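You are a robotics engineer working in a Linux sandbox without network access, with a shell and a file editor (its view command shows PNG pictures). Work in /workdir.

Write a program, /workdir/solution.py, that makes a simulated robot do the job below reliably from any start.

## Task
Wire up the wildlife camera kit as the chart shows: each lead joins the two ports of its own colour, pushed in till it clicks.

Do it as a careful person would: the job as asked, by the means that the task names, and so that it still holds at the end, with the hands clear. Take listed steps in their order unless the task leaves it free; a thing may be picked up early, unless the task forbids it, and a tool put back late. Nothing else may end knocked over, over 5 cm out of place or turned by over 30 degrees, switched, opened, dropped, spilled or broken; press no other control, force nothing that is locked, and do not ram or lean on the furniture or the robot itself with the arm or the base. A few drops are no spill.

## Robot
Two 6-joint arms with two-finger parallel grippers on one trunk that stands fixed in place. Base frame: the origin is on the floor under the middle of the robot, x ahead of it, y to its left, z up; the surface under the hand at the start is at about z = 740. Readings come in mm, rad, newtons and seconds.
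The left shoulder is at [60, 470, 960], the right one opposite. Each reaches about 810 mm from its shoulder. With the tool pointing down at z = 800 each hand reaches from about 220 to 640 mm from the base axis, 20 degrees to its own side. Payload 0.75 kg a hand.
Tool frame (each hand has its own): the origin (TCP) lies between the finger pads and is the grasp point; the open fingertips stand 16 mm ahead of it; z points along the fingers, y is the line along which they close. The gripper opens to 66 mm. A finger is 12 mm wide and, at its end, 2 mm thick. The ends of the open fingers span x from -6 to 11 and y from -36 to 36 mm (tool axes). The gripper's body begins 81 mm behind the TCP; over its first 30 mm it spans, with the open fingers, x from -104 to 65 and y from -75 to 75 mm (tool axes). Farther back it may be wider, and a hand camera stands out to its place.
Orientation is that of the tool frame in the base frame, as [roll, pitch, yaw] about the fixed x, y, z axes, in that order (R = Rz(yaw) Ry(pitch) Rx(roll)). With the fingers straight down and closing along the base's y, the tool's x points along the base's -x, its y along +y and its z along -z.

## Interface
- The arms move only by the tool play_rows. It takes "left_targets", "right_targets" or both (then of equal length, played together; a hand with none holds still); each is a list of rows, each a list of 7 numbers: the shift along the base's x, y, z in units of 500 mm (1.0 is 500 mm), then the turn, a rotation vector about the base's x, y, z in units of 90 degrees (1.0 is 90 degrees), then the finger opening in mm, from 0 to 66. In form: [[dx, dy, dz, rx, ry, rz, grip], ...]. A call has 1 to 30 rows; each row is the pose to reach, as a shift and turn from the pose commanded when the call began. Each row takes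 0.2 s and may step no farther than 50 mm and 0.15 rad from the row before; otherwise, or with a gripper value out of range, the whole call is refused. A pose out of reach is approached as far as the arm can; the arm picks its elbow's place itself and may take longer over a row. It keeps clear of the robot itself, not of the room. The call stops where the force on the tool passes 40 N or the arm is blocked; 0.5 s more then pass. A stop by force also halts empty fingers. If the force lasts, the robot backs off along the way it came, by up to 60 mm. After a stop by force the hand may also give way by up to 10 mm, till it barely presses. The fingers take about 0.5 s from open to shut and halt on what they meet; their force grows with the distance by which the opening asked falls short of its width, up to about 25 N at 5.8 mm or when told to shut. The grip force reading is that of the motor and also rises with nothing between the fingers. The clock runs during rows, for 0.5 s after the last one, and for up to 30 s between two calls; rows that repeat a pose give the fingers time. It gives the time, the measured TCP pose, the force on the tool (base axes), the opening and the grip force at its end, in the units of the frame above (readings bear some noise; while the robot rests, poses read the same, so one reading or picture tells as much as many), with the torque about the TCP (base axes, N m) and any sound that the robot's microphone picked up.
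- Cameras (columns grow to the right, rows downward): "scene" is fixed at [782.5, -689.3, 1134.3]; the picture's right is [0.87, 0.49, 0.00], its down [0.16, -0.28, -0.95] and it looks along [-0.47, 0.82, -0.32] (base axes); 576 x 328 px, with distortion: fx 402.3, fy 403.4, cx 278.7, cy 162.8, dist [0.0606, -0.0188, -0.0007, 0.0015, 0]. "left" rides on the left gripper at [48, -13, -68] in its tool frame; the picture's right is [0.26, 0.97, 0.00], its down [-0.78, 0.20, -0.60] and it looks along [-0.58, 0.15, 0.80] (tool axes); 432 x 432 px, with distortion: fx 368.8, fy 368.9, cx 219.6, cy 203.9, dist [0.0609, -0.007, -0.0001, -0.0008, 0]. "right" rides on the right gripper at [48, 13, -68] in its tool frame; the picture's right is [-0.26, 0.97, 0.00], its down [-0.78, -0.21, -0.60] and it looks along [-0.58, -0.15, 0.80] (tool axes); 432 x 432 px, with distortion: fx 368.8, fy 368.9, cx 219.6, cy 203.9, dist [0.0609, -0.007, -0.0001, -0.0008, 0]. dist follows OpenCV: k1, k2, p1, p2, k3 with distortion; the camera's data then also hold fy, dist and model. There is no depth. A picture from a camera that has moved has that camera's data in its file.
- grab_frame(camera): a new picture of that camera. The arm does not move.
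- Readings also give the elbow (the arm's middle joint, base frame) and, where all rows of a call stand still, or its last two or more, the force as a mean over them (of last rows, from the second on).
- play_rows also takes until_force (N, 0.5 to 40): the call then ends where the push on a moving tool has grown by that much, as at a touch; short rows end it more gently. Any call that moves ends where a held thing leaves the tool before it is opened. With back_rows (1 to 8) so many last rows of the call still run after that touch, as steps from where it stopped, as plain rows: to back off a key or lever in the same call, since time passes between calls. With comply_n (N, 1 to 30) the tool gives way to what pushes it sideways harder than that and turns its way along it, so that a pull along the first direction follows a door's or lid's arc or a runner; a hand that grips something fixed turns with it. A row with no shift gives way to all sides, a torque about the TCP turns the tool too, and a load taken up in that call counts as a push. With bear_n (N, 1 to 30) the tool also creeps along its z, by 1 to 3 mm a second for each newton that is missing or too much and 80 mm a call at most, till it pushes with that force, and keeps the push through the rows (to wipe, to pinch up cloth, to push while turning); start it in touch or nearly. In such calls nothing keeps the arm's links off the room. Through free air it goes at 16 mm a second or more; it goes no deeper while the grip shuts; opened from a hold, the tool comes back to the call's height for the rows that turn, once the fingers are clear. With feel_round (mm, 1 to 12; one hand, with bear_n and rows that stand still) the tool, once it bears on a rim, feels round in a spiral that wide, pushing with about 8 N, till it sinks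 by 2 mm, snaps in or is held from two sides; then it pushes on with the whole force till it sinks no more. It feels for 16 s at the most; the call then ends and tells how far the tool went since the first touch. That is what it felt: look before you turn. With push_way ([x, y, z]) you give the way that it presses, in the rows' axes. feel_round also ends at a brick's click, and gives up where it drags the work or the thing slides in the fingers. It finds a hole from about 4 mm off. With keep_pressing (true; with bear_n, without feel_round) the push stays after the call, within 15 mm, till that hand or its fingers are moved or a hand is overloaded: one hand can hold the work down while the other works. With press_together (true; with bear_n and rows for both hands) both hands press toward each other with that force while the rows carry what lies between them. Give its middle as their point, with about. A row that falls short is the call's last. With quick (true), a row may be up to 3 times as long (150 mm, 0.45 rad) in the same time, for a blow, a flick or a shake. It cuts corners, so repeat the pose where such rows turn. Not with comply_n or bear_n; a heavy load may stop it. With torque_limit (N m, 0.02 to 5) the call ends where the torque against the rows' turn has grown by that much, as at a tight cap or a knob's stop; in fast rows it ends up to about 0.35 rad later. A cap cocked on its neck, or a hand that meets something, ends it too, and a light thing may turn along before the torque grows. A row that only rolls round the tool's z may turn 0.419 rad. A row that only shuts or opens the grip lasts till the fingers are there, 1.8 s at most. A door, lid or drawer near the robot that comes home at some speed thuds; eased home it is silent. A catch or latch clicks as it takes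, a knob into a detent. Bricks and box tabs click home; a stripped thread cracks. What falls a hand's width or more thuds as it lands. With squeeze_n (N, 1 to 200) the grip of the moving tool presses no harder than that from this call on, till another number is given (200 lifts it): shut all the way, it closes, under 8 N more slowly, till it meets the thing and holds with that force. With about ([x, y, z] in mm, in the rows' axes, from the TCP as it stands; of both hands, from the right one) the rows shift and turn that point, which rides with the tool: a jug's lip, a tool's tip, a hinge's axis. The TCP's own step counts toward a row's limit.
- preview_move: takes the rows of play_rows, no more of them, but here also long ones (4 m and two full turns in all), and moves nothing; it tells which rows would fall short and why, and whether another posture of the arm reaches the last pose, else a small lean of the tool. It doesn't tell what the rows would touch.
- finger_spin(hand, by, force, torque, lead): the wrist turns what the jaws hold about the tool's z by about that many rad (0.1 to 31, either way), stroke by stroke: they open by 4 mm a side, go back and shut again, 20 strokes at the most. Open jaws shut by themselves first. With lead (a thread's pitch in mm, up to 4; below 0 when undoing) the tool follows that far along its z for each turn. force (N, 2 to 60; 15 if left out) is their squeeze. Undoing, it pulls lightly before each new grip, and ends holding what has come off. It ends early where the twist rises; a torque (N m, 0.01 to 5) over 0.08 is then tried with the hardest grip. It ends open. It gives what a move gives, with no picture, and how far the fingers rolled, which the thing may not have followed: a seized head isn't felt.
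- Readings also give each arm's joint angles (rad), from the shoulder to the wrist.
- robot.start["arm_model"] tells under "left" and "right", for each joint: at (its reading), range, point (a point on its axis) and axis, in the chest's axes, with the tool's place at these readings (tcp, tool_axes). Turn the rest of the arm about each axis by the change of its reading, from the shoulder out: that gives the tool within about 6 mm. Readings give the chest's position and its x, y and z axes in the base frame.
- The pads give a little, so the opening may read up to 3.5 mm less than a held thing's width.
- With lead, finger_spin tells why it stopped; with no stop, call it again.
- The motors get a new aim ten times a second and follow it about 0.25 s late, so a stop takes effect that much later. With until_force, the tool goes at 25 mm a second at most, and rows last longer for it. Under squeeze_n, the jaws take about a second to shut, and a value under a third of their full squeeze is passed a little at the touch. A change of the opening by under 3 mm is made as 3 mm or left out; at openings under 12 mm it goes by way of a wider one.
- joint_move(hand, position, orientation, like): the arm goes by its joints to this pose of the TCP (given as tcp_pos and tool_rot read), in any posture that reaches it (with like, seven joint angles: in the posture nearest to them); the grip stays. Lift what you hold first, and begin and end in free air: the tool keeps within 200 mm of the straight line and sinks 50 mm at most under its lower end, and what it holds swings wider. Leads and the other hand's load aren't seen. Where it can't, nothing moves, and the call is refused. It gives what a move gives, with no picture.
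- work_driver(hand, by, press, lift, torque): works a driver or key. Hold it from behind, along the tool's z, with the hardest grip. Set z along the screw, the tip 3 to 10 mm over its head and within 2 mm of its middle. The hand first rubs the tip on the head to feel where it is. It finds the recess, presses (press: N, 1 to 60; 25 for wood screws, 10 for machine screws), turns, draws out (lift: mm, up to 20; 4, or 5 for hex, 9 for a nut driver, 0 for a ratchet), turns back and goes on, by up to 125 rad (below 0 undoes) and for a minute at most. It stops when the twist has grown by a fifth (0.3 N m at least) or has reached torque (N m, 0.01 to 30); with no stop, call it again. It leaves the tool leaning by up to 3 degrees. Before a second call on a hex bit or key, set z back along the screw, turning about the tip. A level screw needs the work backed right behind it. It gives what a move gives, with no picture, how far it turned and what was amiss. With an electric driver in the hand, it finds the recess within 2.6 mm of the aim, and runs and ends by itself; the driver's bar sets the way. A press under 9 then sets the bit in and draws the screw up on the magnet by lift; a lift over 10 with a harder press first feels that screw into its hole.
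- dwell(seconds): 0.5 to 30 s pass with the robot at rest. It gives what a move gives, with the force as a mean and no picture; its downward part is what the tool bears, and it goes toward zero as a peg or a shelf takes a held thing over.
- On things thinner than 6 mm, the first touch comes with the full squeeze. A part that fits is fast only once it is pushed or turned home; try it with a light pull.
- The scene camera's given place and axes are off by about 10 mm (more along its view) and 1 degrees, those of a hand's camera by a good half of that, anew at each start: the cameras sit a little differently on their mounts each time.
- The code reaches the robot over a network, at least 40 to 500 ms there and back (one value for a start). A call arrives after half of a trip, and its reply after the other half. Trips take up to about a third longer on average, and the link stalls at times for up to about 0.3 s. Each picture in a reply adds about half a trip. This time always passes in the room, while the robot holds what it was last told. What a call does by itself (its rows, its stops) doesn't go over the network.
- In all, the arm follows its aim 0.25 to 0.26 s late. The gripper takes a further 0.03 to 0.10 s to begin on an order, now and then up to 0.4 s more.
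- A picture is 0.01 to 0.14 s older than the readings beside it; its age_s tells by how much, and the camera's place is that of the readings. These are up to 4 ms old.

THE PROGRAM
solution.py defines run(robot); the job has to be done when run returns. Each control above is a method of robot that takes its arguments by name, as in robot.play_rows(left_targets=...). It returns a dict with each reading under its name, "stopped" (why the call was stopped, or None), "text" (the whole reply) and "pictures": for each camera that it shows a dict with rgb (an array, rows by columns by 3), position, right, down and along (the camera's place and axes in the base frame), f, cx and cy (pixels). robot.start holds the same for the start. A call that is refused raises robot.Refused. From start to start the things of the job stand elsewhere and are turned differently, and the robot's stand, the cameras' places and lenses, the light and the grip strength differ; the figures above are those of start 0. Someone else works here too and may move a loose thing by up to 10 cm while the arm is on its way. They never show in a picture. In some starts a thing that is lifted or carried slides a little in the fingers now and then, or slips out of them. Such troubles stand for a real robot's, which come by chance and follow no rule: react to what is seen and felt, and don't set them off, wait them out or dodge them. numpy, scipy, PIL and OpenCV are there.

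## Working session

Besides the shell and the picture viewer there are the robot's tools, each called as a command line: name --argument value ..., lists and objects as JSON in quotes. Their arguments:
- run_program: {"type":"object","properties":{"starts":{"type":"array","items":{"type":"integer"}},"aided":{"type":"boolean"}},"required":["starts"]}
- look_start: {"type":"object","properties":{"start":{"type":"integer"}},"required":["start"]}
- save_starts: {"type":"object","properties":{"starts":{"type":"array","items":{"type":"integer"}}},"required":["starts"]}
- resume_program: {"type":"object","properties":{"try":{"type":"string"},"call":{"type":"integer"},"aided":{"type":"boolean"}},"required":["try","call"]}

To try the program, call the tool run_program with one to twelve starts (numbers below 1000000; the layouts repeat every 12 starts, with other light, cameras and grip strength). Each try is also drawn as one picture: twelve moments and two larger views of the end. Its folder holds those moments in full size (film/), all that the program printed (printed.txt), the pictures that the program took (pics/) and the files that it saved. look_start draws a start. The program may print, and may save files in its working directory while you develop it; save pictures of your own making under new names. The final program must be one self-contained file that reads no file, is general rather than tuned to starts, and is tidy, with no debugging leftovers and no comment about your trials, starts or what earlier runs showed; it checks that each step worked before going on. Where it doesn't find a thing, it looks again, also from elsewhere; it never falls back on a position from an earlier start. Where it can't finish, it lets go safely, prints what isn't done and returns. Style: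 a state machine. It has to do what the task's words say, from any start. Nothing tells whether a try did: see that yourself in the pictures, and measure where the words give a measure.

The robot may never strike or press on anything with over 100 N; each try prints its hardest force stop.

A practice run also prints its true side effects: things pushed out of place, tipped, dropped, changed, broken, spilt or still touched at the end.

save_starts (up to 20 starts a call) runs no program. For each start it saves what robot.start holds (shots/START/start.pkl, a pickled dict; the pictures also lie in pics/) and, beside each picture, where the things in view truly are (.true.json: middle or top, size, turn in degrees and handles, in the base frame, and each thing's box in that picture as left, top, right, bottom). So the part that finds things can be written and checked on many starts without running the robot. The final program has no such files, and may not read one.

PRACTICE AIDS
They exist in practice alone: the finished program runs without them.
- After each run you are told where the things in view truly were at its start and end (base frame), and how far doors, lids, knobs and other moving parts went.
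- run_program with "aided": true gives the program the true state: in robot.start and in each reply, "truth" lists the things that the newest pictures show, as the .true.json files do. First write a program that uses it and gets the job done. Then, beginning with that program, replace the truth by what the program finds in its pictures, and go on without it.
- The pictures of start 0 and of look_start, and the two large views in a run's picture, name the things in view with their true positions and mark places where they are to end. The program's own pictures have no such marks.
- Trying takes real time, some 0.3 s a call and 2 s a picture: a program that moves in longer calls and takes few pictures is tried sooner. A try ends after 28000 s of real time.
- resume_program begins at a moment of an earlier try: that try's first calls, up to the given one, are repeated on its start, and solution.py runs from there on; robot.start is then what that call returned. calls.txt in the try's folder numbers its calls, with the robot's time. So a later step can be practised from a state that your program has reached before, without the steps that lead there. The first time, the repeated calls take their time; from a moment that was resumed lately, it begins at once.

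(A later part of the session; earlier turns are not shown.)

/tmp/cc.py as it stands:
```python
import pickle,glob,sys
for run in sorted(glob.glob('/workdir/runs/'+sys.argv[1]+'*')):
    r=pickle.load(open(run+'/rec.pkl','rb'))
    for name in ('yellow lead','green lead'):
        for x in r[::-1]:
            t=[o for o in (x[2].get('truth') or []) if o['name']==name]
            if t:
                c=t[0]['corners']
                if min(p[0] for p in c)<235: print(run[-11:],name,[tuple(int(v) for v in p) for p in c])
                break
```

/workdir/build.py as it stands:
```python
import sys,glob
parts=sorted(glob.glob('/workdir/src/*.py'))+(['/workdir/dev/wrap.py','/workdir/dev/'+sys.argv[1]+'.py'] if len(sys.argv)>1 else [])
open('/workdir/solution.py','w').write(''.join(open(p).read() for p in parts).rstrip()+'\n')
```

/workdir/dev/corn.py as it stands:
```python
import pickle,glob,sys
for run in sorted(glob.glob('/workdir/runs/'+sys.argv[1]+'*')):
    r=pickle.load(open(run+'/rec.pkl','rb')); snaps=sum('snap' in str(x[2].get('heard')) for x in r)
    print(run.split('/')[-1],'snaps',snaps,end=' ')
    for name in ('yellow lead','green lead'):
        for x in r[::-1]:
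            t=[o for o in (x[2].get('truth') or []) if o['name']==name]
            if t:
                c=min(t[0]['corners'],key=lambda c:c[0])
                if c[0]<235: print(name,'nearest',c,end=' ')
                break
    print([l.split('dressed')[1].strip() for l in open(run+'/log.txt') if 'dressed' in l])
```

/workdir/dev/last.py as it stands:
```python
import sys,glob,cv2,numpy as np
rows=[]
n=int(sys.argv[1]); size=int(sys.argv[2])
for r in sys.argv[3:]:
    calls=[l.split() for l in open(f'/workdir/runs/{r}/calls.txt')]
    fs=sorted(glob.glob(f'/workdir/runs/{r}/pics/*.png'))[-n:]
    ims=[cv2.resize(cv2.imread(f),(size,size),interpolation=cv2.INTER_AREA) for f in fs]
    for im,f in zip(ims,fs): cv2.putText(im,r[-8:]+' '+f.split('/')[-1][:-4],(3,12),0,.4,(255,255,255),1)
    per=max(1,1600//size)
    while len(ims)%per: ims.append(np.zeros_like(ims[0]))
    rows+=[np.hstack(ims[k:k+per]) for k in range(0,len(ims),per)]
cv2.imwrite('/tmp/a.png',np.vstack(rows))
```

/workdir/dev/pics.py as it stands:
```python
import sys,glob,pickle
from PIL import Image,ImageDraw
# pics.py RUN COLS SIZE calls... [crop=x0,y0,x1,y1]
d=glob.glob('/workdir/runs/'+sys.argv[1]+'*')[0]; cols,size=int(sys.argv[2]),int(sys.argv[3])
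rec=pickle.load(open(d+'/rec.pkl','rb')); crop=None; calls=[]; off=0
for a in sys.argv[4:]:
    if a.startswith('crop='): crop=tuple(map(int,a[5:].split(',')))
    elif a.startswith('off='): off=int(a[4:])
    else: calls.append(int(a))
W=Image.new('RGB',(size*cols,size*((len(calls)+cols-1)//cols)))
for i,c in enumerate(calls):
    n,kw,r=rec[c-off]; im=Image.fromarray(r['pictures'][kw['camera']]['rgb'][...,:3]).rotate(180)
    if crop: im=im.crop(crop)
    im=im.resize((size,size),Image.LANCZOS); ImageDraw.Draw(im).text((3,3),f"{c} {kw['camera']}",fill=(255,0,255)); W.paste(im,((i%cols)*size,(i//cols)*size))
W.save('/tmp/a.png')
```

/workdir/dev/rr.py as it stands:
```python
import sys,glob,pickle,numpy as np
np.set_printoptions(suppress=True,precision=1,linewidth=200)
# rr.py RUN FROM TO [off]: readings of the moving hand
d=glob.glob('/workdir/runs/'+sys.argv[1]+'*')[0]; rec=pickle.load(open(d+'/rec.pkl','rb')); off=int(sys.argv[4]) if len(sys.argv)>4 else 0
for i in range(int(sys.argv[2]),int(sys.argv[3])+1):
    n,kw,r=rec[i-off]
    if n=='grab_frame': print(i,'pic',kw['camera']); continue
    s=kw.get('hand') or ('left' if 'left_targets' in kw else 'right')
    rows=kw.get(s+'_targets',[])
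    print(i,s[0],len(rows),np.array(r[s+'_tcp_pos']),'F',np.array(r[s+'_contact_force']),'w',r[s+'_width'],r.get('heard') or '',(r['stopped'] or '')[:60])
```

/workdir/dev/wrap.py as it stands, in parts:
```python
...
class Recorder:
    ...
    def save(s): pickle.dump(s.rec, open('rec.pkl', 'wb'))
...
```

View /workdir/runs/052_start82/film.png

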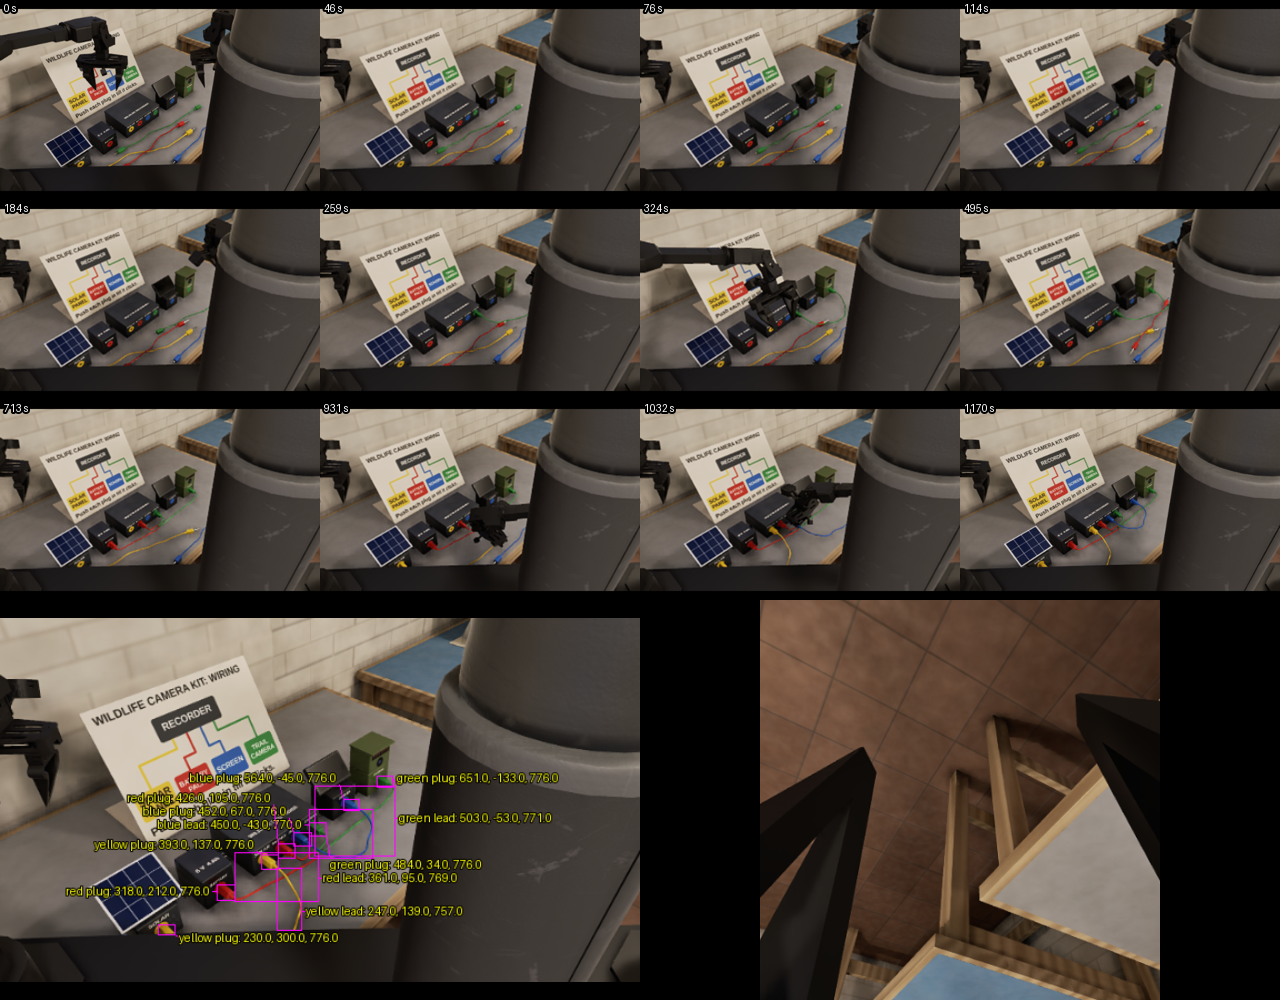

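```bash
cd /workdir && grep -B9 "Setback" runs/052_start72/log.txt | cut -c1-170; echo; grep -B8 "Setback" runs/052_start74/log.txt | cut -c1-170; python3 dev/rr.py 052_start74 146 158 | cut -c1-150
```

```text
   191 scan [466.9  -2.5 748.7] right {'y': 2, 'r': 2, 'b': 2, 'g': 0}
   plan shift red right [ 592.2 -189.7  748.4]h32 t30 r0 s-0 a4 -> [ 640.2 -260.9  747.5] h-42 cost 1.8 | plugs ['[368.1 -14.5 750.7]h119', '[ 592.2 -189.7  748.4]h32']
[191 371s] shift red right
     193 track None
     193 track [-20.    2.6  17.1]r[ 2.9  5.1 -9.5] sh 0.68 n 27 rms 0.34
     196 track [ 1.7  3.3 -1.6]r[ 0.   0.1 -0.5] sh 0.75 n 27 rms 0.27
     196 track [ 2.3  3.2 -1.6]r[-4.3 -2.4 -0.7] sh 0.77 n 27 rms 0.27
     199 track [ 2.4  3.4 -3.3]r[-0.1  0.  -0.8] sh 0.62 n 21 rms 0.32
     199 track [ 4.4  2.3 -3.2]r[-17.2  -0.4  -1.3] sh 0.73 n 27 rms 0.32
>> Setback in shift: the red plug is not squarely in the fingers

   137 scan [420.6 -28.6 746.8] left {'y': 1, 'r': 0, 'b': 2, 'g': 2}
   139 scan [221.6 325.1 748. ] left {'y': 2, 'r': 0, 'b': 2, 'g': 2}
   plan tow yellow left [258.6 271.2 742.5]h122 t0 r-0 s-155 a-1 -> [263.8 221.1 742.5] h98 cost 8.1 | plugs ['[221.1 325.3 748. ]h126', '[421.2 -29.5 747.6]h-55']
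[139 231s] tow yellow left
     142 cable [0.  1.2 0. ]r[ 0.   0.  -1.5]
     144 cable [0.  0.1 0. ]r[ 0.   0.  -1.1]
   151 touched [ 0.  -0.5  0.5] F [-2.3  2.9 13.2]
  !![155 play_rows] stopped in row 2 (left hand): the force on the tool passed its limit at 40 N (the readings are from after the stop); the commanded pose is now the mea
>> Setback in tow: the left hand was stopped: stopped in row 2 (left hand): the force on the tool passed its limit at 40 N (the readings are from after the stop); the com
--
   plan take_up yellow left [256.4 297.4 748.6]h100 t20 r0 s-0 a3 -> [237.9 373.9 775.9]  cost 2.1 | plugs ['[431.8 -51.9 747.4]h-79', '[256.4 297.4 748.6]h100']
[166 306s] take_up yellow left
     168 track [ 1.8  1.1 -0.8]r[  0.1  -0.  -12. ] sh 0.67 n 29 rms 0.43
     168 track [1.4 0.6 0.8]r[  1.7   3.9 -10.3] sh 0.73 n 32 rms 0.46
     171 track [-8.3 -1.9  7.1]r[-0.2 -0.  -1.1] sh 0.67 n 32 rms 0.46
     171 track [-4.4 -0.3  2.6]r[25.2  0.6  0.6] sh 1.00 n 50 rms 0.29
     174 track [-3.6 -1.   1.8]r[ 0.2 -0.  -1.9] sh 0.58 n 29 rms 0.49
     174 track [ 0.5 -0.2 -0.9]r[ 2.2 -0.3  0.2] sh 1.00 n 52 rms 0.22
>> Setback in take_up: the yellow plug is not squarely in the fingers
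146 l 2 [258.  272.3 761.4] F [ 1.6 -0.3  3.2] w 23.5  
147 l 2 [258.3 271.2 759.4] F [-1.3  3.3  3.6] w 23.5  
148 l 2 [257.7 271.3 757.6] F [1.7 0.1 4.7] w 23.2  
149 l 2 [257.1 272.1 755.9] F [ 0.2  0.3 10.1] w 23.5  
150 l 2 [257.1 272.1 755.9] F [-4.2  2.7 18.9] w 23.5  
151 l 2 [257.1 272.  755.9] F [-2.3  2.9 13.2] w 23.5  
152 l 3 [259.9 274.8 755.8] F [-2.7  8.  15.2] w 2.5  
153 l 2 [260.4 272.6 775.8] F [-0.8  0.5 -4.8] w 2.5  
154 l 15 [258.8 236.7 779.2] F [-1.8  1.8  0.7] w 2.5  
155 l 2 [261.5 229.5 770.8] F [ 1.6 -1.5  4.8] w 2.5  stopped in row 2 (left hand): the force on the tool passed i
156 l 2 [261.  230.  770.6] F [ 0.9 -1.2 -1. ] w 2.5  
157 l 3 [260.3 229.4 770.9] F [ 0.2 -2.7 -2.7] w 25.3  
158 l 3 [259.4 230.2 800.3] F [-0.5  0.4 -5. ] w 25.5  
```

```bash
cd /workdir && python3 dev/pics.py 052_start72 4 360 193 196 199 && cp /tmp/a.png /tmp/b.png; python3 dev/pics.py 052_start74 4 360 144 168 171 174; python3 -c "
from PIL import Image
a=Image.open('/tmp/a.png');b=Image.open('/tmp/b.png');W=Image.new('RGB',(1440,720));W.paste(b,(0,0));W.paste(a,(0,360));W.save('/tmp/a.png')"; python3 dev/rr.py 052_start72 198 203 | cut -c1-100; python3 dev/rr.py 052_start74 173 178 | cut -c1-100
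```

```text
198 r 2 [ 575.1 -203.9  778.9] F [-6.4 -4.   2.4] w 24.5  
199 pic right
200 r 3 [ 575.2 -204.1  779. ] F [-7.4 -4.1  1.7] w 0.0  
201 r 2 [ 576.3 -203.4  779.5] F [ 4.7  2.9 -0.7] w 0.0  
202 r 3 [ 576.3 -203.3  779.5] F [1.2 0.2 0.3] w 25.1  
203 r 3 [ 564.5 -208.2  807.8] F [ 8.4  3.8 -4.8] w 25.1  
173 l 2 [254.8 302.8 767. ] F [ 0.2 -1.4  3.6] w 25.5  
174 pic left
175 l 3 [254.7 303.2 766.8] F [-0.5  0.   2.2] w 19.1  
176 l 2 [254.9 303.2 766.8] F [-0.4 -0.2 -1.7] w 19.1  
177 l 3 [255.  303.1 766.9] F [-0.9  0.1 -1.7] w 25.3  
178 l 3 [256.5 293.4 796.6] F [-0.3  0.7 -4.5] w 25.3  
```

View /tmp/a.png

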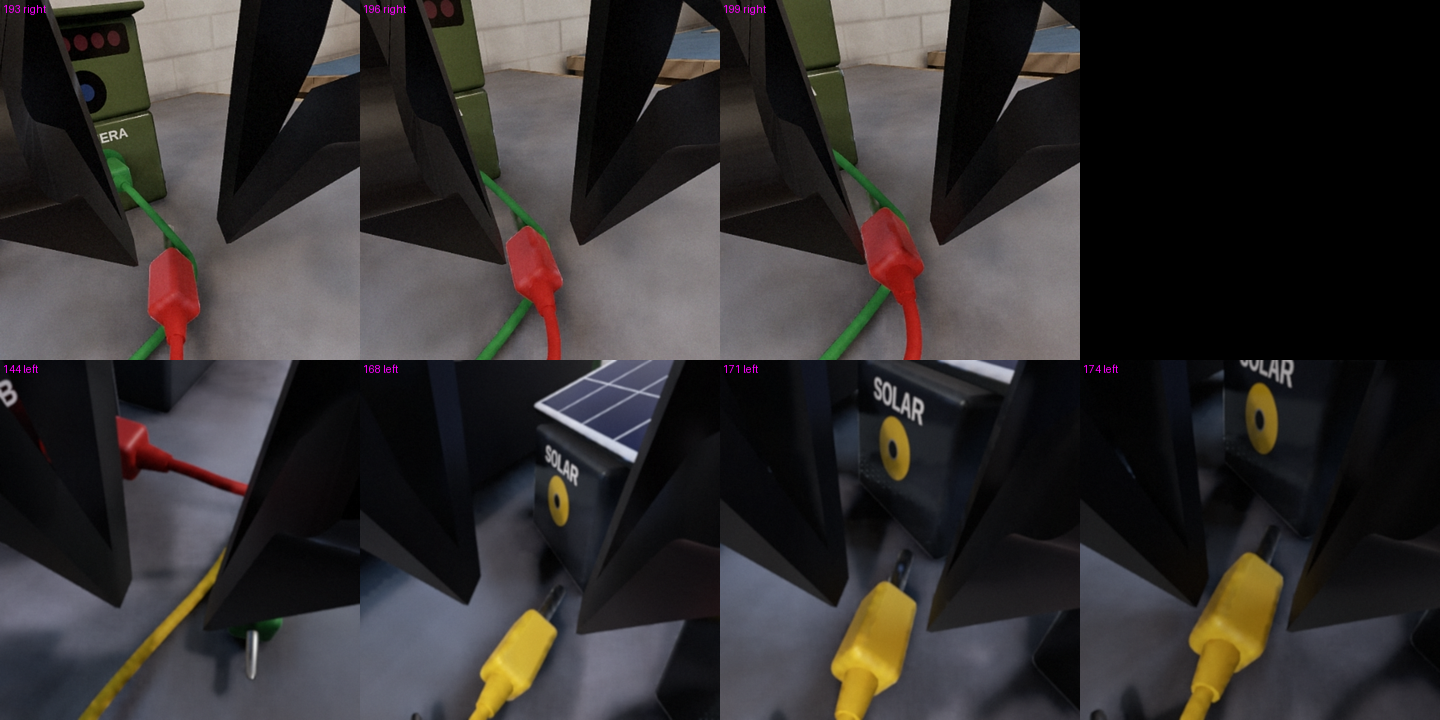

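run_program --starts '[84,85,86,87,91,92,94,95,96,97,98,99]' --aided true

```text
start 84: the program ran to its end; ended at 932 s after 489 calls; force stops 0; side effects: none; picture: runs/053_start84/film.png
truly, at the start (base frame, mm): blue lead middle [337.0, -89.0, 744.0]; blue plug middle [224.0, 20.0, 747.0], turned -47.0 degrees; blue plug middle [450.0, -197.0, 747.0], turned -44.0 degrees; yellow lead middle [371.0, -44.0, 743.0]; yellow plug middle [228.0, 116.0, 747.0], turned -55.0 degrees; yellow plug middle [515.0, -204.0, 747.0], turned -48.0 degrees; red lead middle [365.0, 113.0, 744.0]; red plug middle [258.0, 239.0, 747.0], turned -53.0 degrees; red plug middle [474.0, -10.0, 747.0], turned -56.0 degrees; green lead middle [497.0, 3.0, 743.0]; green plug middle [363.0, 161.0, 747.0], turned -58.0 degrees; green plug middle [638.0, -149.0, 747.0], turned -49.0 degrees; wiring chart middle [641.0, 300.0, 873.0], turned -34.0 degrees
truly, at the end (base frame, mm): blue lead middle [451.0, -43.0, 766.0]; blue plug middle [452.0, 67.0, 776.0], turned -147.0 degrees; blue plug middle [563.0, -45.0, 776.0], turned 136.0 degrees; yellow lead middle [245.0, 140.0, 757.0]; yellow plug middle [229.0, 300.0, 776.0], turned 135.0 degrees; yellow plug middle [393.0, 137.0, 776.0], turned 81.0 degrees; red lead middle [310.0, 99.0, 762.0]; red plug middle [318.0, 212.0, 776.0], turned -44.0 degrees; red plug middle [425.0, 104.0, 776.0], turned 157.0 degrees; green lead middle [505.0, -118.0, 758.0]; green plug middle [485.0, 33.0, 776.0], turned -165.0 degrees; green plug middle [651.0, -133.0, 776.0], turned -42.0 degrees
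setbacks 1
calls 489 sim 932 real 1212 s cpu 116

start 85: the program ran to its end; ended at 823 s after 504 calls; force stops 0; side effects: none; picture: runs/053_start85/film.png
truly, at the start (base frame, mm): blue lead middle [355.0, -93.0, 744.0]; blue plug middle [243.0, 18.0, 747.0], turned -48.0 degrees; blue plug middle [466.0, -203.0, 747.0], turned -45.0 degrees; yellow lead middle [438.0, -96.0, 743.0]; yellow plug middle [285.0, 55.0, 747.0], turned -51.0 degrees; yellow plug middle [591.0, -247.0, 747.0], turned -45.0 degrees; red lead middle [391.0, 5.0, 744.0]; red plug middle [275.0, 123.0, 747.0], turned -44.0 degrees; red plug middle [507.0, -112.0, 747.0], turned -49.0 degrees; green lead middle [415.0, 66.0, 743.0]; green plug middle [262.0, 204.0, 747.0], turned -49.0 degrees; green plug middle [569.0, -73.0, 747.0], turned -46.0 degrees
truly, at the end (base frame, mm): blue lead middle [451.0, -43.0, 766.0]; blue plug middle [453.0, 66.0, 776.0], turned 139.0 degrees; blue plug middle [563.0, -45.0, 776.0], turned 145.0 degrees; yellow lead middle [246.0, 140.0, 757.0]; yellow plug middle [230.0, 300.0, 776.0], turned 135.0 degrees; yellow plug middle [393.0, 137.0, 776.0], turned -45.0 degrees; red lead middle [309.0, 99.0, 763.0]; red plug middle [318.0, 212.0, 776.0], turned 135.0 degrees; red plug middle [426.0, 105.0, 776.0], turned -46.0 degrees; green lead middle [503.0, -117.0, 757.0]; green plug middle [484.0, 33.0, 776.0], turned 71.0 degrees; green plug middle [652.0, -133.0, 776.0], turned 141.0 degrees
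setbacks 0
calls 504 sim 823 real 1174 s cpu 105

start 86: the program ran to its end; ended at 751 s after 483 calls; force stops 0; side effects: none; picture: runs/053_start86/film.png
truly, at the start (base frame, mm): blue lead middle [361.0, -27.0, 744.0]; blue plug middle [250.0, 84.0, 747.0], turned -49.0 degrees; blue plug middle [472.0, -138.0, 747.0], turned -45.0 degrees; yellow lead middle [317.0, 149.0, 743.0]; yellow plug middle [211.0, 333.0, 747.0], turned -66.0 degrees; yellow plug middle [424.0, -36.0, 747.0], turned -65.0 degrees; red lead middle [349.0, 106.0, 746.0]; red plug middle [218.0, 206.0, 747.0], turned -83.0 degrees; red plug middle [483.0, 9.0, 747.0], turned -49.0 degrees; green lead middle [389.0, 91.0, 743.0]; green plug middle [254.0, 240.0, 748.0], turned -33.0 degrees; green plug middle [515.0, -66.0, 747.0], turned -53.0 degrees; wiring chart middle [771.0, 350.0, 873.0], turned -39.0 degrees
truly, at the end (base frame, mm): blue lead middle [450.0, 27.0, 765.0]; blue plug middle [451.0, 136.0, 776.0], turned 132.0 degrees; blue plug middle [564.0, 26.0, 776.0], turned -156.0 degrees; yellow lead middle [246.0, 210.0, 757.0]; yellow plug middle [230.0, 371.0, 776.0], turned 135.0 degrees; yellow plug middle [393.0, 208.0, 776.0], turned 131.0 degrees; red lead middle [311.0, 167.0, 763.0]; red plug middle [318.0, 283.0, 776.0], turned -43.0 degrees; red plug middle [425.0, 175.0, 776.0], turned 137.0 degrees; green lead middle [503.0, -46.0, 757.0]; green plug middle [485.0, 105.0, 776.0], turned 59.0 degrees; green plug middle [651.0, -63.0, 776.0], turned -132.0 degrees
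setbacks 2
calls 483 sim 751 real 1043 s cpu 138

start 87: the program ran to its end; ended at 972 s after 617 calls; force stops 0; side effects: none; picture: runs/053_start87/film.png
truly, at the start (base frame, mm): blue lead middle [309.0, 36.0, 744.0]; blue plug middle [424.0, 142.0, 747.0], turned -141.0 degrees; yellow lead middle [465.0, 12.0, 744.0]; yellow plug middle [596.0, 182.0, 747.0], turned -134.0 degrees; yellow plug middle [337.0, -160.0, 748.0], turned -129.0 degrees; red lead middle [332.0, -45.0, 744.0]; red plug middle [456.0, 64.0, 747.0], turned -137.0 degrees; green lead middle [382.0, -88.0, 743.0]; green plug middle [529.0, 55.0, 747.0], turned -139.0 degrees; wiring chart middle [608.0, -397.0, 873.0], turned -141.0 degrees
truly, at the end (base frame, mm): blue lead middle [310.0, -98.0, 766.0]; blue plug middle [420.0, -99.0, 776.0], turned -135.0 degrees; blue plug middle [309.0, -210.0, 776.0], turned 45.0 degrees; yellow lead middle [510.0, 121.0, 759.0]; yellow plug middle [653.0, 124.0, 776.0], turned -44.0 degrees; yellow plug middle [491.0, -39.0, 776.0], turned 47.0 degrees; red lead middle [452.0, 41.0, 758.0]; red plug middle [566.0, 35.0, 776.0], turned -35.0 degrees; red plug middle [458.0, -72.0, 776.0], turned 51.0 degrees; green lead middle [239.0, -146.0, 757.0]; green plug middle [386.0, -131.0, 776.0], turned -20.0 degrees; green plug middle [221.0, -298.0, 776.0], turned 46.0 degrees; wiring chart middle [608.0, -397.0, 873.0], turned -141.0 degrees
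setbacks 1
calls 617 sim 972 real 1294 s cpu 116

start 91: the program ran to its end; ended at 890 s after 482 calls; force stops 0; side effects: none; picture: runs/053_start91/film.png
truly, at the start (base frame, mm): blue lead middle [318.0, -77.0, 744.0]; blue plug middle [204.0, 31.0, 747.0], turned -47.0 degrees; blue plug middle [432.0, -185.0, 747.0], turned -43.0 degrees; yellow lead middle [373.0, -76.0, 743.0]; yellow plug middle [227.0, 81.0, 747.0], turned -53.0 degrees; yellow plug middle [520.0, -233.0, 747.0], turned -47.0 degrees; red lead middle [361.0, 8.0, 744.0]; red plug middle [241.0, 121.0, 747.0], turned -38.0 degrees; red plug middle [476.0, -110.0, 747.0], turned -47.0 degrees; green lead middle [435.0, -14.0, 743.0]; green plug middle [316.0, 157.0, 747.0], turned 125.0 degrees; green plug middle [550.0, -187.0, 747.0], turned 109.0 degrees; wiring chart middle [613.0, 373.0, 873.0], turned -40.0 degrees
truly, at the end (base frame, mm): blue lead middle [451.0, -43.0, 765.0]; blue plug middle [452.0, 66.0, 776.0], turned 130.0 degrees; blue plug middle [563.0, -45.0, 776.0], turned -107.0 degrees; yellow lead middle [246.0, 139.0, 757.0]; yellow plug middle [229.0, 300.0, 776.0], turned 135.0 degrees; yellow plug middle [393.0, 137.0, 776.0], turned -141.0 degrees; red lead middle [310.0, 98.0, 762.0]; red plug middle [318.0, 212.0, 776.0], turned -43.0 degrees; red plug middle [425.0, 105.0, 776.0], turned 55.0 degrees; green lead middle [507.0, -120.0, 756.0]; green plug middle [484.0, 33.0, 776.0], turned 65.0 degrees; green plug middle [652.0, -133.0, 776.0], turned -6.0 degrees; wiring chart middle [613.0, 373.0, 873.0], turned -40.0 degrees
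setbacks 0
calls 482 sim 890 real 1171 s cpu 97

start 92: the program ran to its end; ended at 719 s after 478 calls; force stops 0; side effects: none; picture: runs/053_start92/film.png
truly, at the start (base frame, mm): blue lead middle [377.0, -103.0, 744.0]; blue plug middle [260.0, 2.0, 747.0], turned -45.0 degrees; blue plug middle [494.0, -208.0, 747.0], turned -42.0 degrees; yellow lead middle [404.0, -65.0, 743.0]; yellow plug middle [255.0, 90.0, 747.0], turned -53.0 degrees; yellow plug middle [553.0, -220.0, 747.0], turned -47.0 degrees; red lead middle [378.0, 20.0, 744.0]; red plug middle [261.0, 137.0, 747.0], turned -44.0 degrees; red plug middle [494.0, -97.0, 747.0], turned -48.0 degrees; green lead middle [367.0, 95.0, 743.0]; green plug middle [207.0, 226.0, 747.0], turned -46.0 degrees; green plug middle [527.0, -36.0, 747.0], turned -43.0 degrees
truly, at the end (base frame, mm): blue lead middle [486.0, -79.0, 767.0]; blue plug middle [488.0, 31.0, 776.0], turned -150.0 degrees; blue plug middle [598.0, -80.0, 776.0], turned -79.0 degrees; yellow lead middle [283.0, 111.0, 759.0]; yellow plug middle [264.0, 264.0, 776.0], turned -45.0 degrees; yellow plug middle [428.0, 102.0, 776.0], turned 135.0 degrees; red lead middle [344.0, 63.0, 764.0]; red plug middle [353.0, 176.0, 776.0], turned 134.0 degrees; red plug middle [461.0, 69.0, 776.0], turned -59.0 degrees; green lead middle [539.0, -152.0, 757.0]; green plug middle [520.0, -2.0, 776.0], turned 11.0 degrees; green plug middle [687.0, -168.0, 776.0], turned 136.0 degrees
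setbacks 0
calls 478 sim 719 real 1085 s cpu 102

start 94: the program ran to its end; ended at 971 s after 579 calls; force stops 0; side effects: none; picture: runs/053_start94/film.png
truly, at the start (base frame, mm): blue lead middle [387.0, -132.0, 744.0]; blue plug middle [268.0, -30.0, 747.0], turned -44.0 degrees; blue plug middle [505.0, -235.0, 747.0], turned -41.0 degrees; yellow lead middle [307.0, 87.0, 743.0]; yellow plug middle [201.0, 268.0, 747.0], turned -63.0 degrees; yellow plug middle [407.0, -99.0, 747.0], turned -66.0 degrees; red lead middle [347.0, 50.0, 745.0]; red plug middle [228.0, 165.0, 747.0], turned -65.0 degrees; red plug middle [455.0, -72.0, 747.0], turned -17.0 degrees; green lead middle [436.0, 12.0, 743.0]; green plug middle [313.0, 179.0, 747.0], turned -60.0 degrees; green plug middle [559.0, -154.0, 747.0], turned -57.0 degrees
truly, at the end (base frame, mm): blue lead middle [451.0, -44.0, 765.0]; blue plug middle [452.0, 66.0, 776.0], turned -1.0 degrees; blue plug middle [563.0, -45.0, 775.0], turned 157.0 degrees; yellow lead middle [244.0, 140.0, 758.0]; yellow plug middle [229.0, 300.0, 776.0], turned 135.0 degrees; yellow plug middle [392.0, 137.0, 776.0], turned 180.0 degrees; red lead middle [308.0, 98.0, 765.0]; red plug middle [317.0, 211.0, 776.0], turned 135.0 degrees; red plug middle [425.0, 104.0, 776.0], turned 136.0 degrees; green lead middle [518.0, -122.0, 762.0]; green plug middle [485.0, 34.0, 776.0], turned 130.0 degrees; green plug middle [652.0, -133.0, 776.0], turned -164.0 degrees
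setbacks 0
calls 579 sim 971 real 1350 s cpu 137

start 95: the program ran to its end; ended at 706 s after 489 calls; force stops 0; side effects: none; picture: runs/053_start95/film.png
truly, at the start (base frame, mm): blue lead middle [247.0, -131.0, 744.0]; blue plug middle [253.0, 26.0, 747.0], turned -96.0 degrees; blue plug middle [241.0, -288.0, 747.0], turned -92.0 degrees; yellow lead middle [281.0, -50.0, 743.0]; yellow plug middle [276.0, 165.0, 747.0], turned -95.0 degrees; yellow plug middle [286.0, -265.0, 747.0], turned -89.0 degrees; red lead middle [325.0, -269.0, 744.0]; red plug middle [323.0, -104.0, 747.0], turned -88.0 degrees; red plug middle [327.0, -434.0, 747.0], turned -93.0 degrees; green lead middle [404.0, -153.0, 743.0]; green plug middle [405.0, 53.0, 747.0], turned -97.0 degrees; green plug middle [404.0, -361.0, 747.0], turned -94.0 degrees
truly, at the end (base frame, mm): blue lead middle [339.0, -248.0, 764.0]; blue plug middle [417.0, -173.0, 776.0], turned 88.0 degrees; blue plug middle [417.0, -330.0, 776.0], turned -124.0 degrees; yellow lead middle [321.0, 32.0, 758.0]; yellow plug middle [424.0, 150.0, 776.0], turned -88.0 degrees; yellow plug middle [425.0, -81.0, 776.0], turned -93.0 degrees; red lead middle [338.0, -49.0, 762.0]; red plug middle [425.0, 25.0, 776.0], turned 89.0 degrees; red plug middle [423.0, -127.0, 776.0], turned -91.0 degrees; green lead middle [323.0, -339.0, 757.0]; green plug middle [417.0, -219.0, 776.0], turned 87.0 degrees; green plug middle [417.0, -455.0, 776.0], turned 92.0 degrees
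setbacks 0
calls 489 sim 706 real 1017 s cpu 104

start 96: the program ran to its end; ended at 679 s after 469 calls; force stops 0; side effects: none; picture: runs/053_start96/film.png
truly, at the start (base frame, mm): blue lead middle [337.0, -89.0, 744.0]; blue plug middle [224.0, 20.0, 747.0], turned -47.0 degrees; blue plug middle [450.0, -197.0, 747.0], turned -44.0 degrees; yellow lead middle [371.0, -44.0, 743.0]; yellow plug middle [228.0, 116.0, 747.0], turned -55.0 degrees; yellow plug middle [515.0, -204.0, 747.0], turned -48.0 degrees; red lead middle [365.0, 113.0, 744.0]; red plug middle [258.0, 239.0, 747.0], turned -53.0 degrees; red plug middle [474.0, -10.0, 747.0], turned -56.0 degrees; green lead middle [497.0, 3.0, 743.0]; green plug middle [363.0, 161.0, 747.0], turned -58.0 degrees; green plug middle [638.0, -149.0, 747.0], turned -49.0 degrees; wiring chart middle [641.0, 300.0, 873.0], turned -34.0 degrees
truly, at the end (base frame, mm): blue lead middle [450.0, -43.0, 766.0]; blue plug middle [452.0, 66.0, 776.0], turned -134.0 degrees; blue plug middle [562.0, -45.0, 776.0], turned -53.0 degrees; yellow lead middle [245.0, 139.0, 758.0]; yellow plug middle [230.0, 300.0, 776.0], turned 135.0 degrees; yellow plug middle [392.0, 136.0, 776.0], turned 128.0 degrees; red lead middle [309.0, 99.0, 764.0]; red plug middle [318.0, 212.0, 776.0], turned -42.0 degrees; red plug middle [426.0, 105.0, 776.0], turned -47.0 degrees; green lead middle [508.0, -118.0, 757.0]; green plug middle [485.0, 34.0, 776.0], turned 128.0 degrees; green plug middle [652.0, -133.0, 776.0], turned -133.0 degrees
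setbacks 0
calls 469 sim 679 real 1018 s cpu 89

start 97: the program ran to its end; ended at 753 s after 453 calls; force stops 0; side effects: none; picture: runs/053_start97/film.png
truly, at the start (base frame, mm): blue lead middle [355.0, -93.0, 744.0]; blue plug middle [243.0, 18.0, 747.0], turned -48.0 degrees; blue plug middle [466.0, -203.0, 747.0], turned -45.0 degrees; yellow lead middle [438.0, -96.0, 743.0]; yellow plug middle [285.0, 55.0, 747.0], turned -51.0 degrees; yellow plug middle [591.0, -247.0, 747.0], turned -45.0 degrees; red lead middle [391.0, 5.0, 744.0]; red plug middle [275.0, 123.0, 747.0], turned -44.0 degrees; red plug middle [507.0, -112.0, 747.0], turned -49.0 degrees; green lead middle [415.0, 66.0, 743.0]; green plug middle [262.0, 204.0, 747.0], turned -49.0 degrees; green plug middle [569.0, -73.0, 747.0], turned -46.0 degrees; wiring chart middle [732.0, 286.0, 873.0], turned -37.0 degrees
truly, at the end (base frame, mm): blue lead middle [451.0, -44.0, 765.0]; blue plug middle [452.0, 66.0, 776.0], turned 47.0 degrees; blue plug middle [563.0, -45.0, 776.0], turned -138.0 degrees; yellow lead middle [239.0, 145.0, 763.0]; yellow plug middle [230.0, 300.0, 776.0], turned 135.0 degrees; yellow plug middle [392.0, 136.0, 776.0], turned 137.0 degrees; red lead middle [317.0, 92.0, 776.0]; red plug middle [318.0, 212.0, 776.0], turned 134.0 degrees; red plug middle [426.0, 105.0, 776.0], turned -47.0 degrees; green lead middle [502.0, -118.0, 757.0]; green plug middle [484.0, 33.0, 776.0], turned 68.0 degrees; green plug middle [651.0, -134.0, 776.0], turned -51.0 degrees
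setbacks 0
calls 453 sim 753 real 1206 s cpu 106

start 98: the program ran to its end; ended at 812 s after 501 calls; force stops 0; side effects: none; picture: runs/053_start98/film.png
truly, at the start (base frame, mm): blue lead middle [361.0, -27.0, 744.0]; blue plug middle [250.0, 84.0, 747.0], turned -49.0 degrees; blue plug middle [472.0, -138.0, 747.0], turned -45.0 degrees; yellow lead middle [317.0, 149.0, 743.0]; yellow plug middle [211.0, 333.0, 747.0], turned -66.0 degrees; yellow plug middle [424.0, -36.0, 747.0], turned -65.0 degrees; red lead middle [349.0, 106.0, 746.0]; red plug middle [218.0, 206.0, 747.0], turned -83.0 degrees; red plug middle [483.0, 9.0, 747.0], turned -49.0 degrees; green lead middle [389.0, 91.0, 743.0]; green plug middle [254.0, 240.0, 748.0], turned -33.0 degrees; green plug middle [515.0, -66.0, 747.0], turned -53.0 degrees; wiring chart middle [771.0, 350.0, 873.0], turned -39.0 degrees
truly, at the end (base frame, mm): blue lead middle [450.0, 27.0, 769.0]; blue plug middle [452.0, 137.0, 776.0], turned 120.0 degrees; blue plug middle [563.0, 26.0, 776.0], turned -116.0 degrees; yellow lead middle [244.0, 211.0, 757.0]; yellow plug middle [229.0, 371.0, 776.0], turned 135.0 degrees; yellow plug middle [393.0, 207.0, 776.0], turned -41.0 degrees; red lead middle [314.0, 169.0, 758.0]; red plug middle [318.0, 283.0, 776.0], turned -40.0 degrees; red plug middle [425.0, 175.0, 776.0], turned -44.0 degrees; green lead middle [498.0, -31.0, 764.0]; green plug middle [485.0, 104.0, 776.0], turned -15.0 degrees; green plug middle [652.0, -63.0, 776.0], turned 179.0 degrees
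setbacks 0
calls 501 sim 812 real 1231 s cpu 131

start 99: the program ran to its end; ended at 877 s after 519 calls; force stops 1, the hardest at 40 N; side effects: none; picture: runs/053_start99/film.png
truly, at the start (base frame, mm): blue lead middle [309.0, 36.0, 744.0]; blue plug middle [424.0, 142.0, 747.0], turned -141.0 degrees; blue plug middle [194.0, -71.0, 747.0], turned -137.0 degrees; yellow lead middle [465.0, 12.0, 744.0]; yellow plug middle [596.0, 182.0, 747.0], turned -134.0 degrees; yellow plug middle [337.0, -160.0, 748.0], turned -129.0 degrees; red lead middle [332.0, -45.0, 744.0]; red plug middle [456.0, 64.0, 747.0], turned -137.0 degrees; red plug middle [208.0, -154.0, 747.0], turned -142.0 degrees; green lead middle [382.0, -88.0, 743.0]; green plug middle [529.0, 55.0, 747.0], turned -139.0 degrees; green plug middle [231.0, -227.0, 747.0], turned -138.0 degrees; wiring chart middle [608.0, -397.0, 873.0], turned -141.0 degrees
truly, at the end (base frame, mm): blue lead middle [310.0, -98.0, 766.0]; blue plug middle [420.0, -99.0, 776.0], turned 48.0 degrees; blue plug middle [309.0, -210.0, 776.0], turned 46.0 degrees; yellow lead middle [505.0, 117.0, 757.0]; yellow plug middle [654.0, 124.0, 776.0], turned 44.0 degrees; yellow plug middle [491.0, -40.0, 776.0], turned 48.0 degrees; red lead middle [450.0, 44.0, 769.0]; red plug middle [565.0, 37.0, 776.0], turned 44.0 degrees; red plug middle [458.0, -72.0, 776.0], turned 45.0 degrees; green lead middle [240.0, -146.0, 757.0]; green plug middle [387.0, -131.0, 776.0], turned 41.0 degrees; green plug middle [220.0, -298.0, 776.0], turned 45.0 degrees; wiring chart middle [608.0, -397.0, 873.0], turned -141.0 degrees
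setbacks 0
calls 519 sim 877 real 1223 s cpu 108
```

```bash
cd /workdir; grep -H ">> Setback\|stopped in" runs/053*/log.txt | cut -c6-170; python3 dev/corn.py 053 | cut -c1-66; python3 build.py && cmp solution.py /tmp/final_v2.py && cmp solution.py runs/051_start120/solution.py && echo "final restored, identical to the one tried"
```

```text
053_start84/log.txt:>> Setback in tow: the fingers did not get the red cable alone
053_start86/log.txt:>> Setback in take_up: there is no room to grasp the yellow plug
053_start86/log.txt:>> Setback in take_up: there is no room to grasp the yellow plug
053_start87/log.txt:>> Setback in carry: held like this, the yellow plug cannot reach its port
053_start99/log.txt:  !![446 play_rows] stopped in row 2 (left hand): the force on the tool passed its limit at 40 N (the readings are from after the stop); the comm
053_start84 snaps 8 yellow lead nearest [186.0, 216.0, 762.0] ['[4
053_start85 snaps 8 yellow lead nearest [187.0, 216.0, 762.0] ['[4
053_start86 snaps 8 yellow lead nearest [187.0, 287.0, 762.0] ['[4
053_start87 snaps 8 green lead nearest [179.0, -193.0, 754.0] ['[4
053_start91 snaps 8 yellow lead nearest [188.0, 215.0, 763.0] ['[4
053_start92 snaps 8 yellow lead nearest [219.0, 218.0, 763.0] ['[4
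053_start94 snaps 8 yellow lead nearest [184.0, 216.0, 762.0] ['[4
053_start95 snaps 8 []
053_start96 snaps 8 yellow lead nearest [188.0, 216.0, 762.0] ['[4
053_start97 snaps 8 yellow lead nearest [173.0, 181.0, 761.0] ['[4
053_start98 snaps 8 yellow lead nearest [185.0, 288.0, 761.0] ['[4
053_start99 snaps 8 green lead nearest [179.0, -194.0, 754.0] ['[4
final restored, identical to the one tried
```

```bash
cd /workdir && grep "plan \|>>\|dressed" runs/053_start97/log.txt | cut -c1-190; python3 /tmp/cc.py 053_start97; python3 dev/last.py 8 400 053_start97
```

```text
   plan shift green right [575.1 -70.1 748.7]h-42 t15 r20 s-0 a-2 -> [ 623.7 -281.3  747.5] h-54 cost 4.6 | plugs ['[575.1 -70.1 748.7]h-42', '[270.5 204.5 747.6]h138']
   plan take_up green right [ 624.9 -279.7  748.3]h-55 t30 r0 s-0 a-8 -> [ 667.2 -122.7  776.3]  cost 3.9 | plugs ['[395.4  58.6 748.6]h124', '[ 624.9 -279.7  748.3]h-55']
   plan take_up green right [390.6  66.2 748.4]h120 t20 r-8 s-0 a-8 -> [500.7  44.2 775.9]  cost 0.8 | plugs ['[390.6  66.2 748.4]h120']
   plan take_up red right [290.9 116.9 748. ]h135 t39 r-8 s-0 a-8 -> [328.2 216.5 776. ]  cost 11.3 | plugs ['[ 509.5 -105.1  748.8]h-46', '[290.9 116.9 748. ]h135']
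   plan take_up red right [398.2 -33.4 748. ]h-28 t30 r0 s-0 a-8 -> [435.6 109.1 776. ]  cost 3.5 | plugs ['[398.2 -33.4 748. ]h-28']
   plan take_up yellow left [317.4  34.7 746.6]h-148 t10 r0 s-0 a-8 -> [239.8 305.2 775.8]  cost 5.9 | plugs ['[ 535.7 -153.8  748.2]h-72', '[317.4  34.7 746.6]h-148']
   plan take_up yellow right [427.6   2.9 748.2]h-44 t30 r16 s-0 a-8 -> [403.1 141.8 775.9]  cost 1.7 | plugs ['[427.6   2.9 748.2]h-44']
   330 dressed [441.5 -16.1 801.6]h-25 len 351.3 F [ 4.1  8.7 -3.4]
   plan take_up blue right [ 471.3 -199.6  748. ]h-44 t20 r0 s-0 a-8 -> [579.1 -34.2 776. ]  cost 0.0 | plugs ['[ 471.3 -199.6  748. ]h-44', '[252.2  18.7 746.7]h134']
   plan take_up blue right [289.8 -18.  747.4]h152 t20 r0 s-0 a-8 -> [467.9  76.8 776. ]  cost 0.0 | plugs ['[289.8 -18.  747.4]h152']
>> calls 453 sim 753 real 1206 s cpu 106
053_start97 yellow lead [(311, 82, 777), (369, 113, 776), (207, 277, 776), (173, 181, 761)]
```

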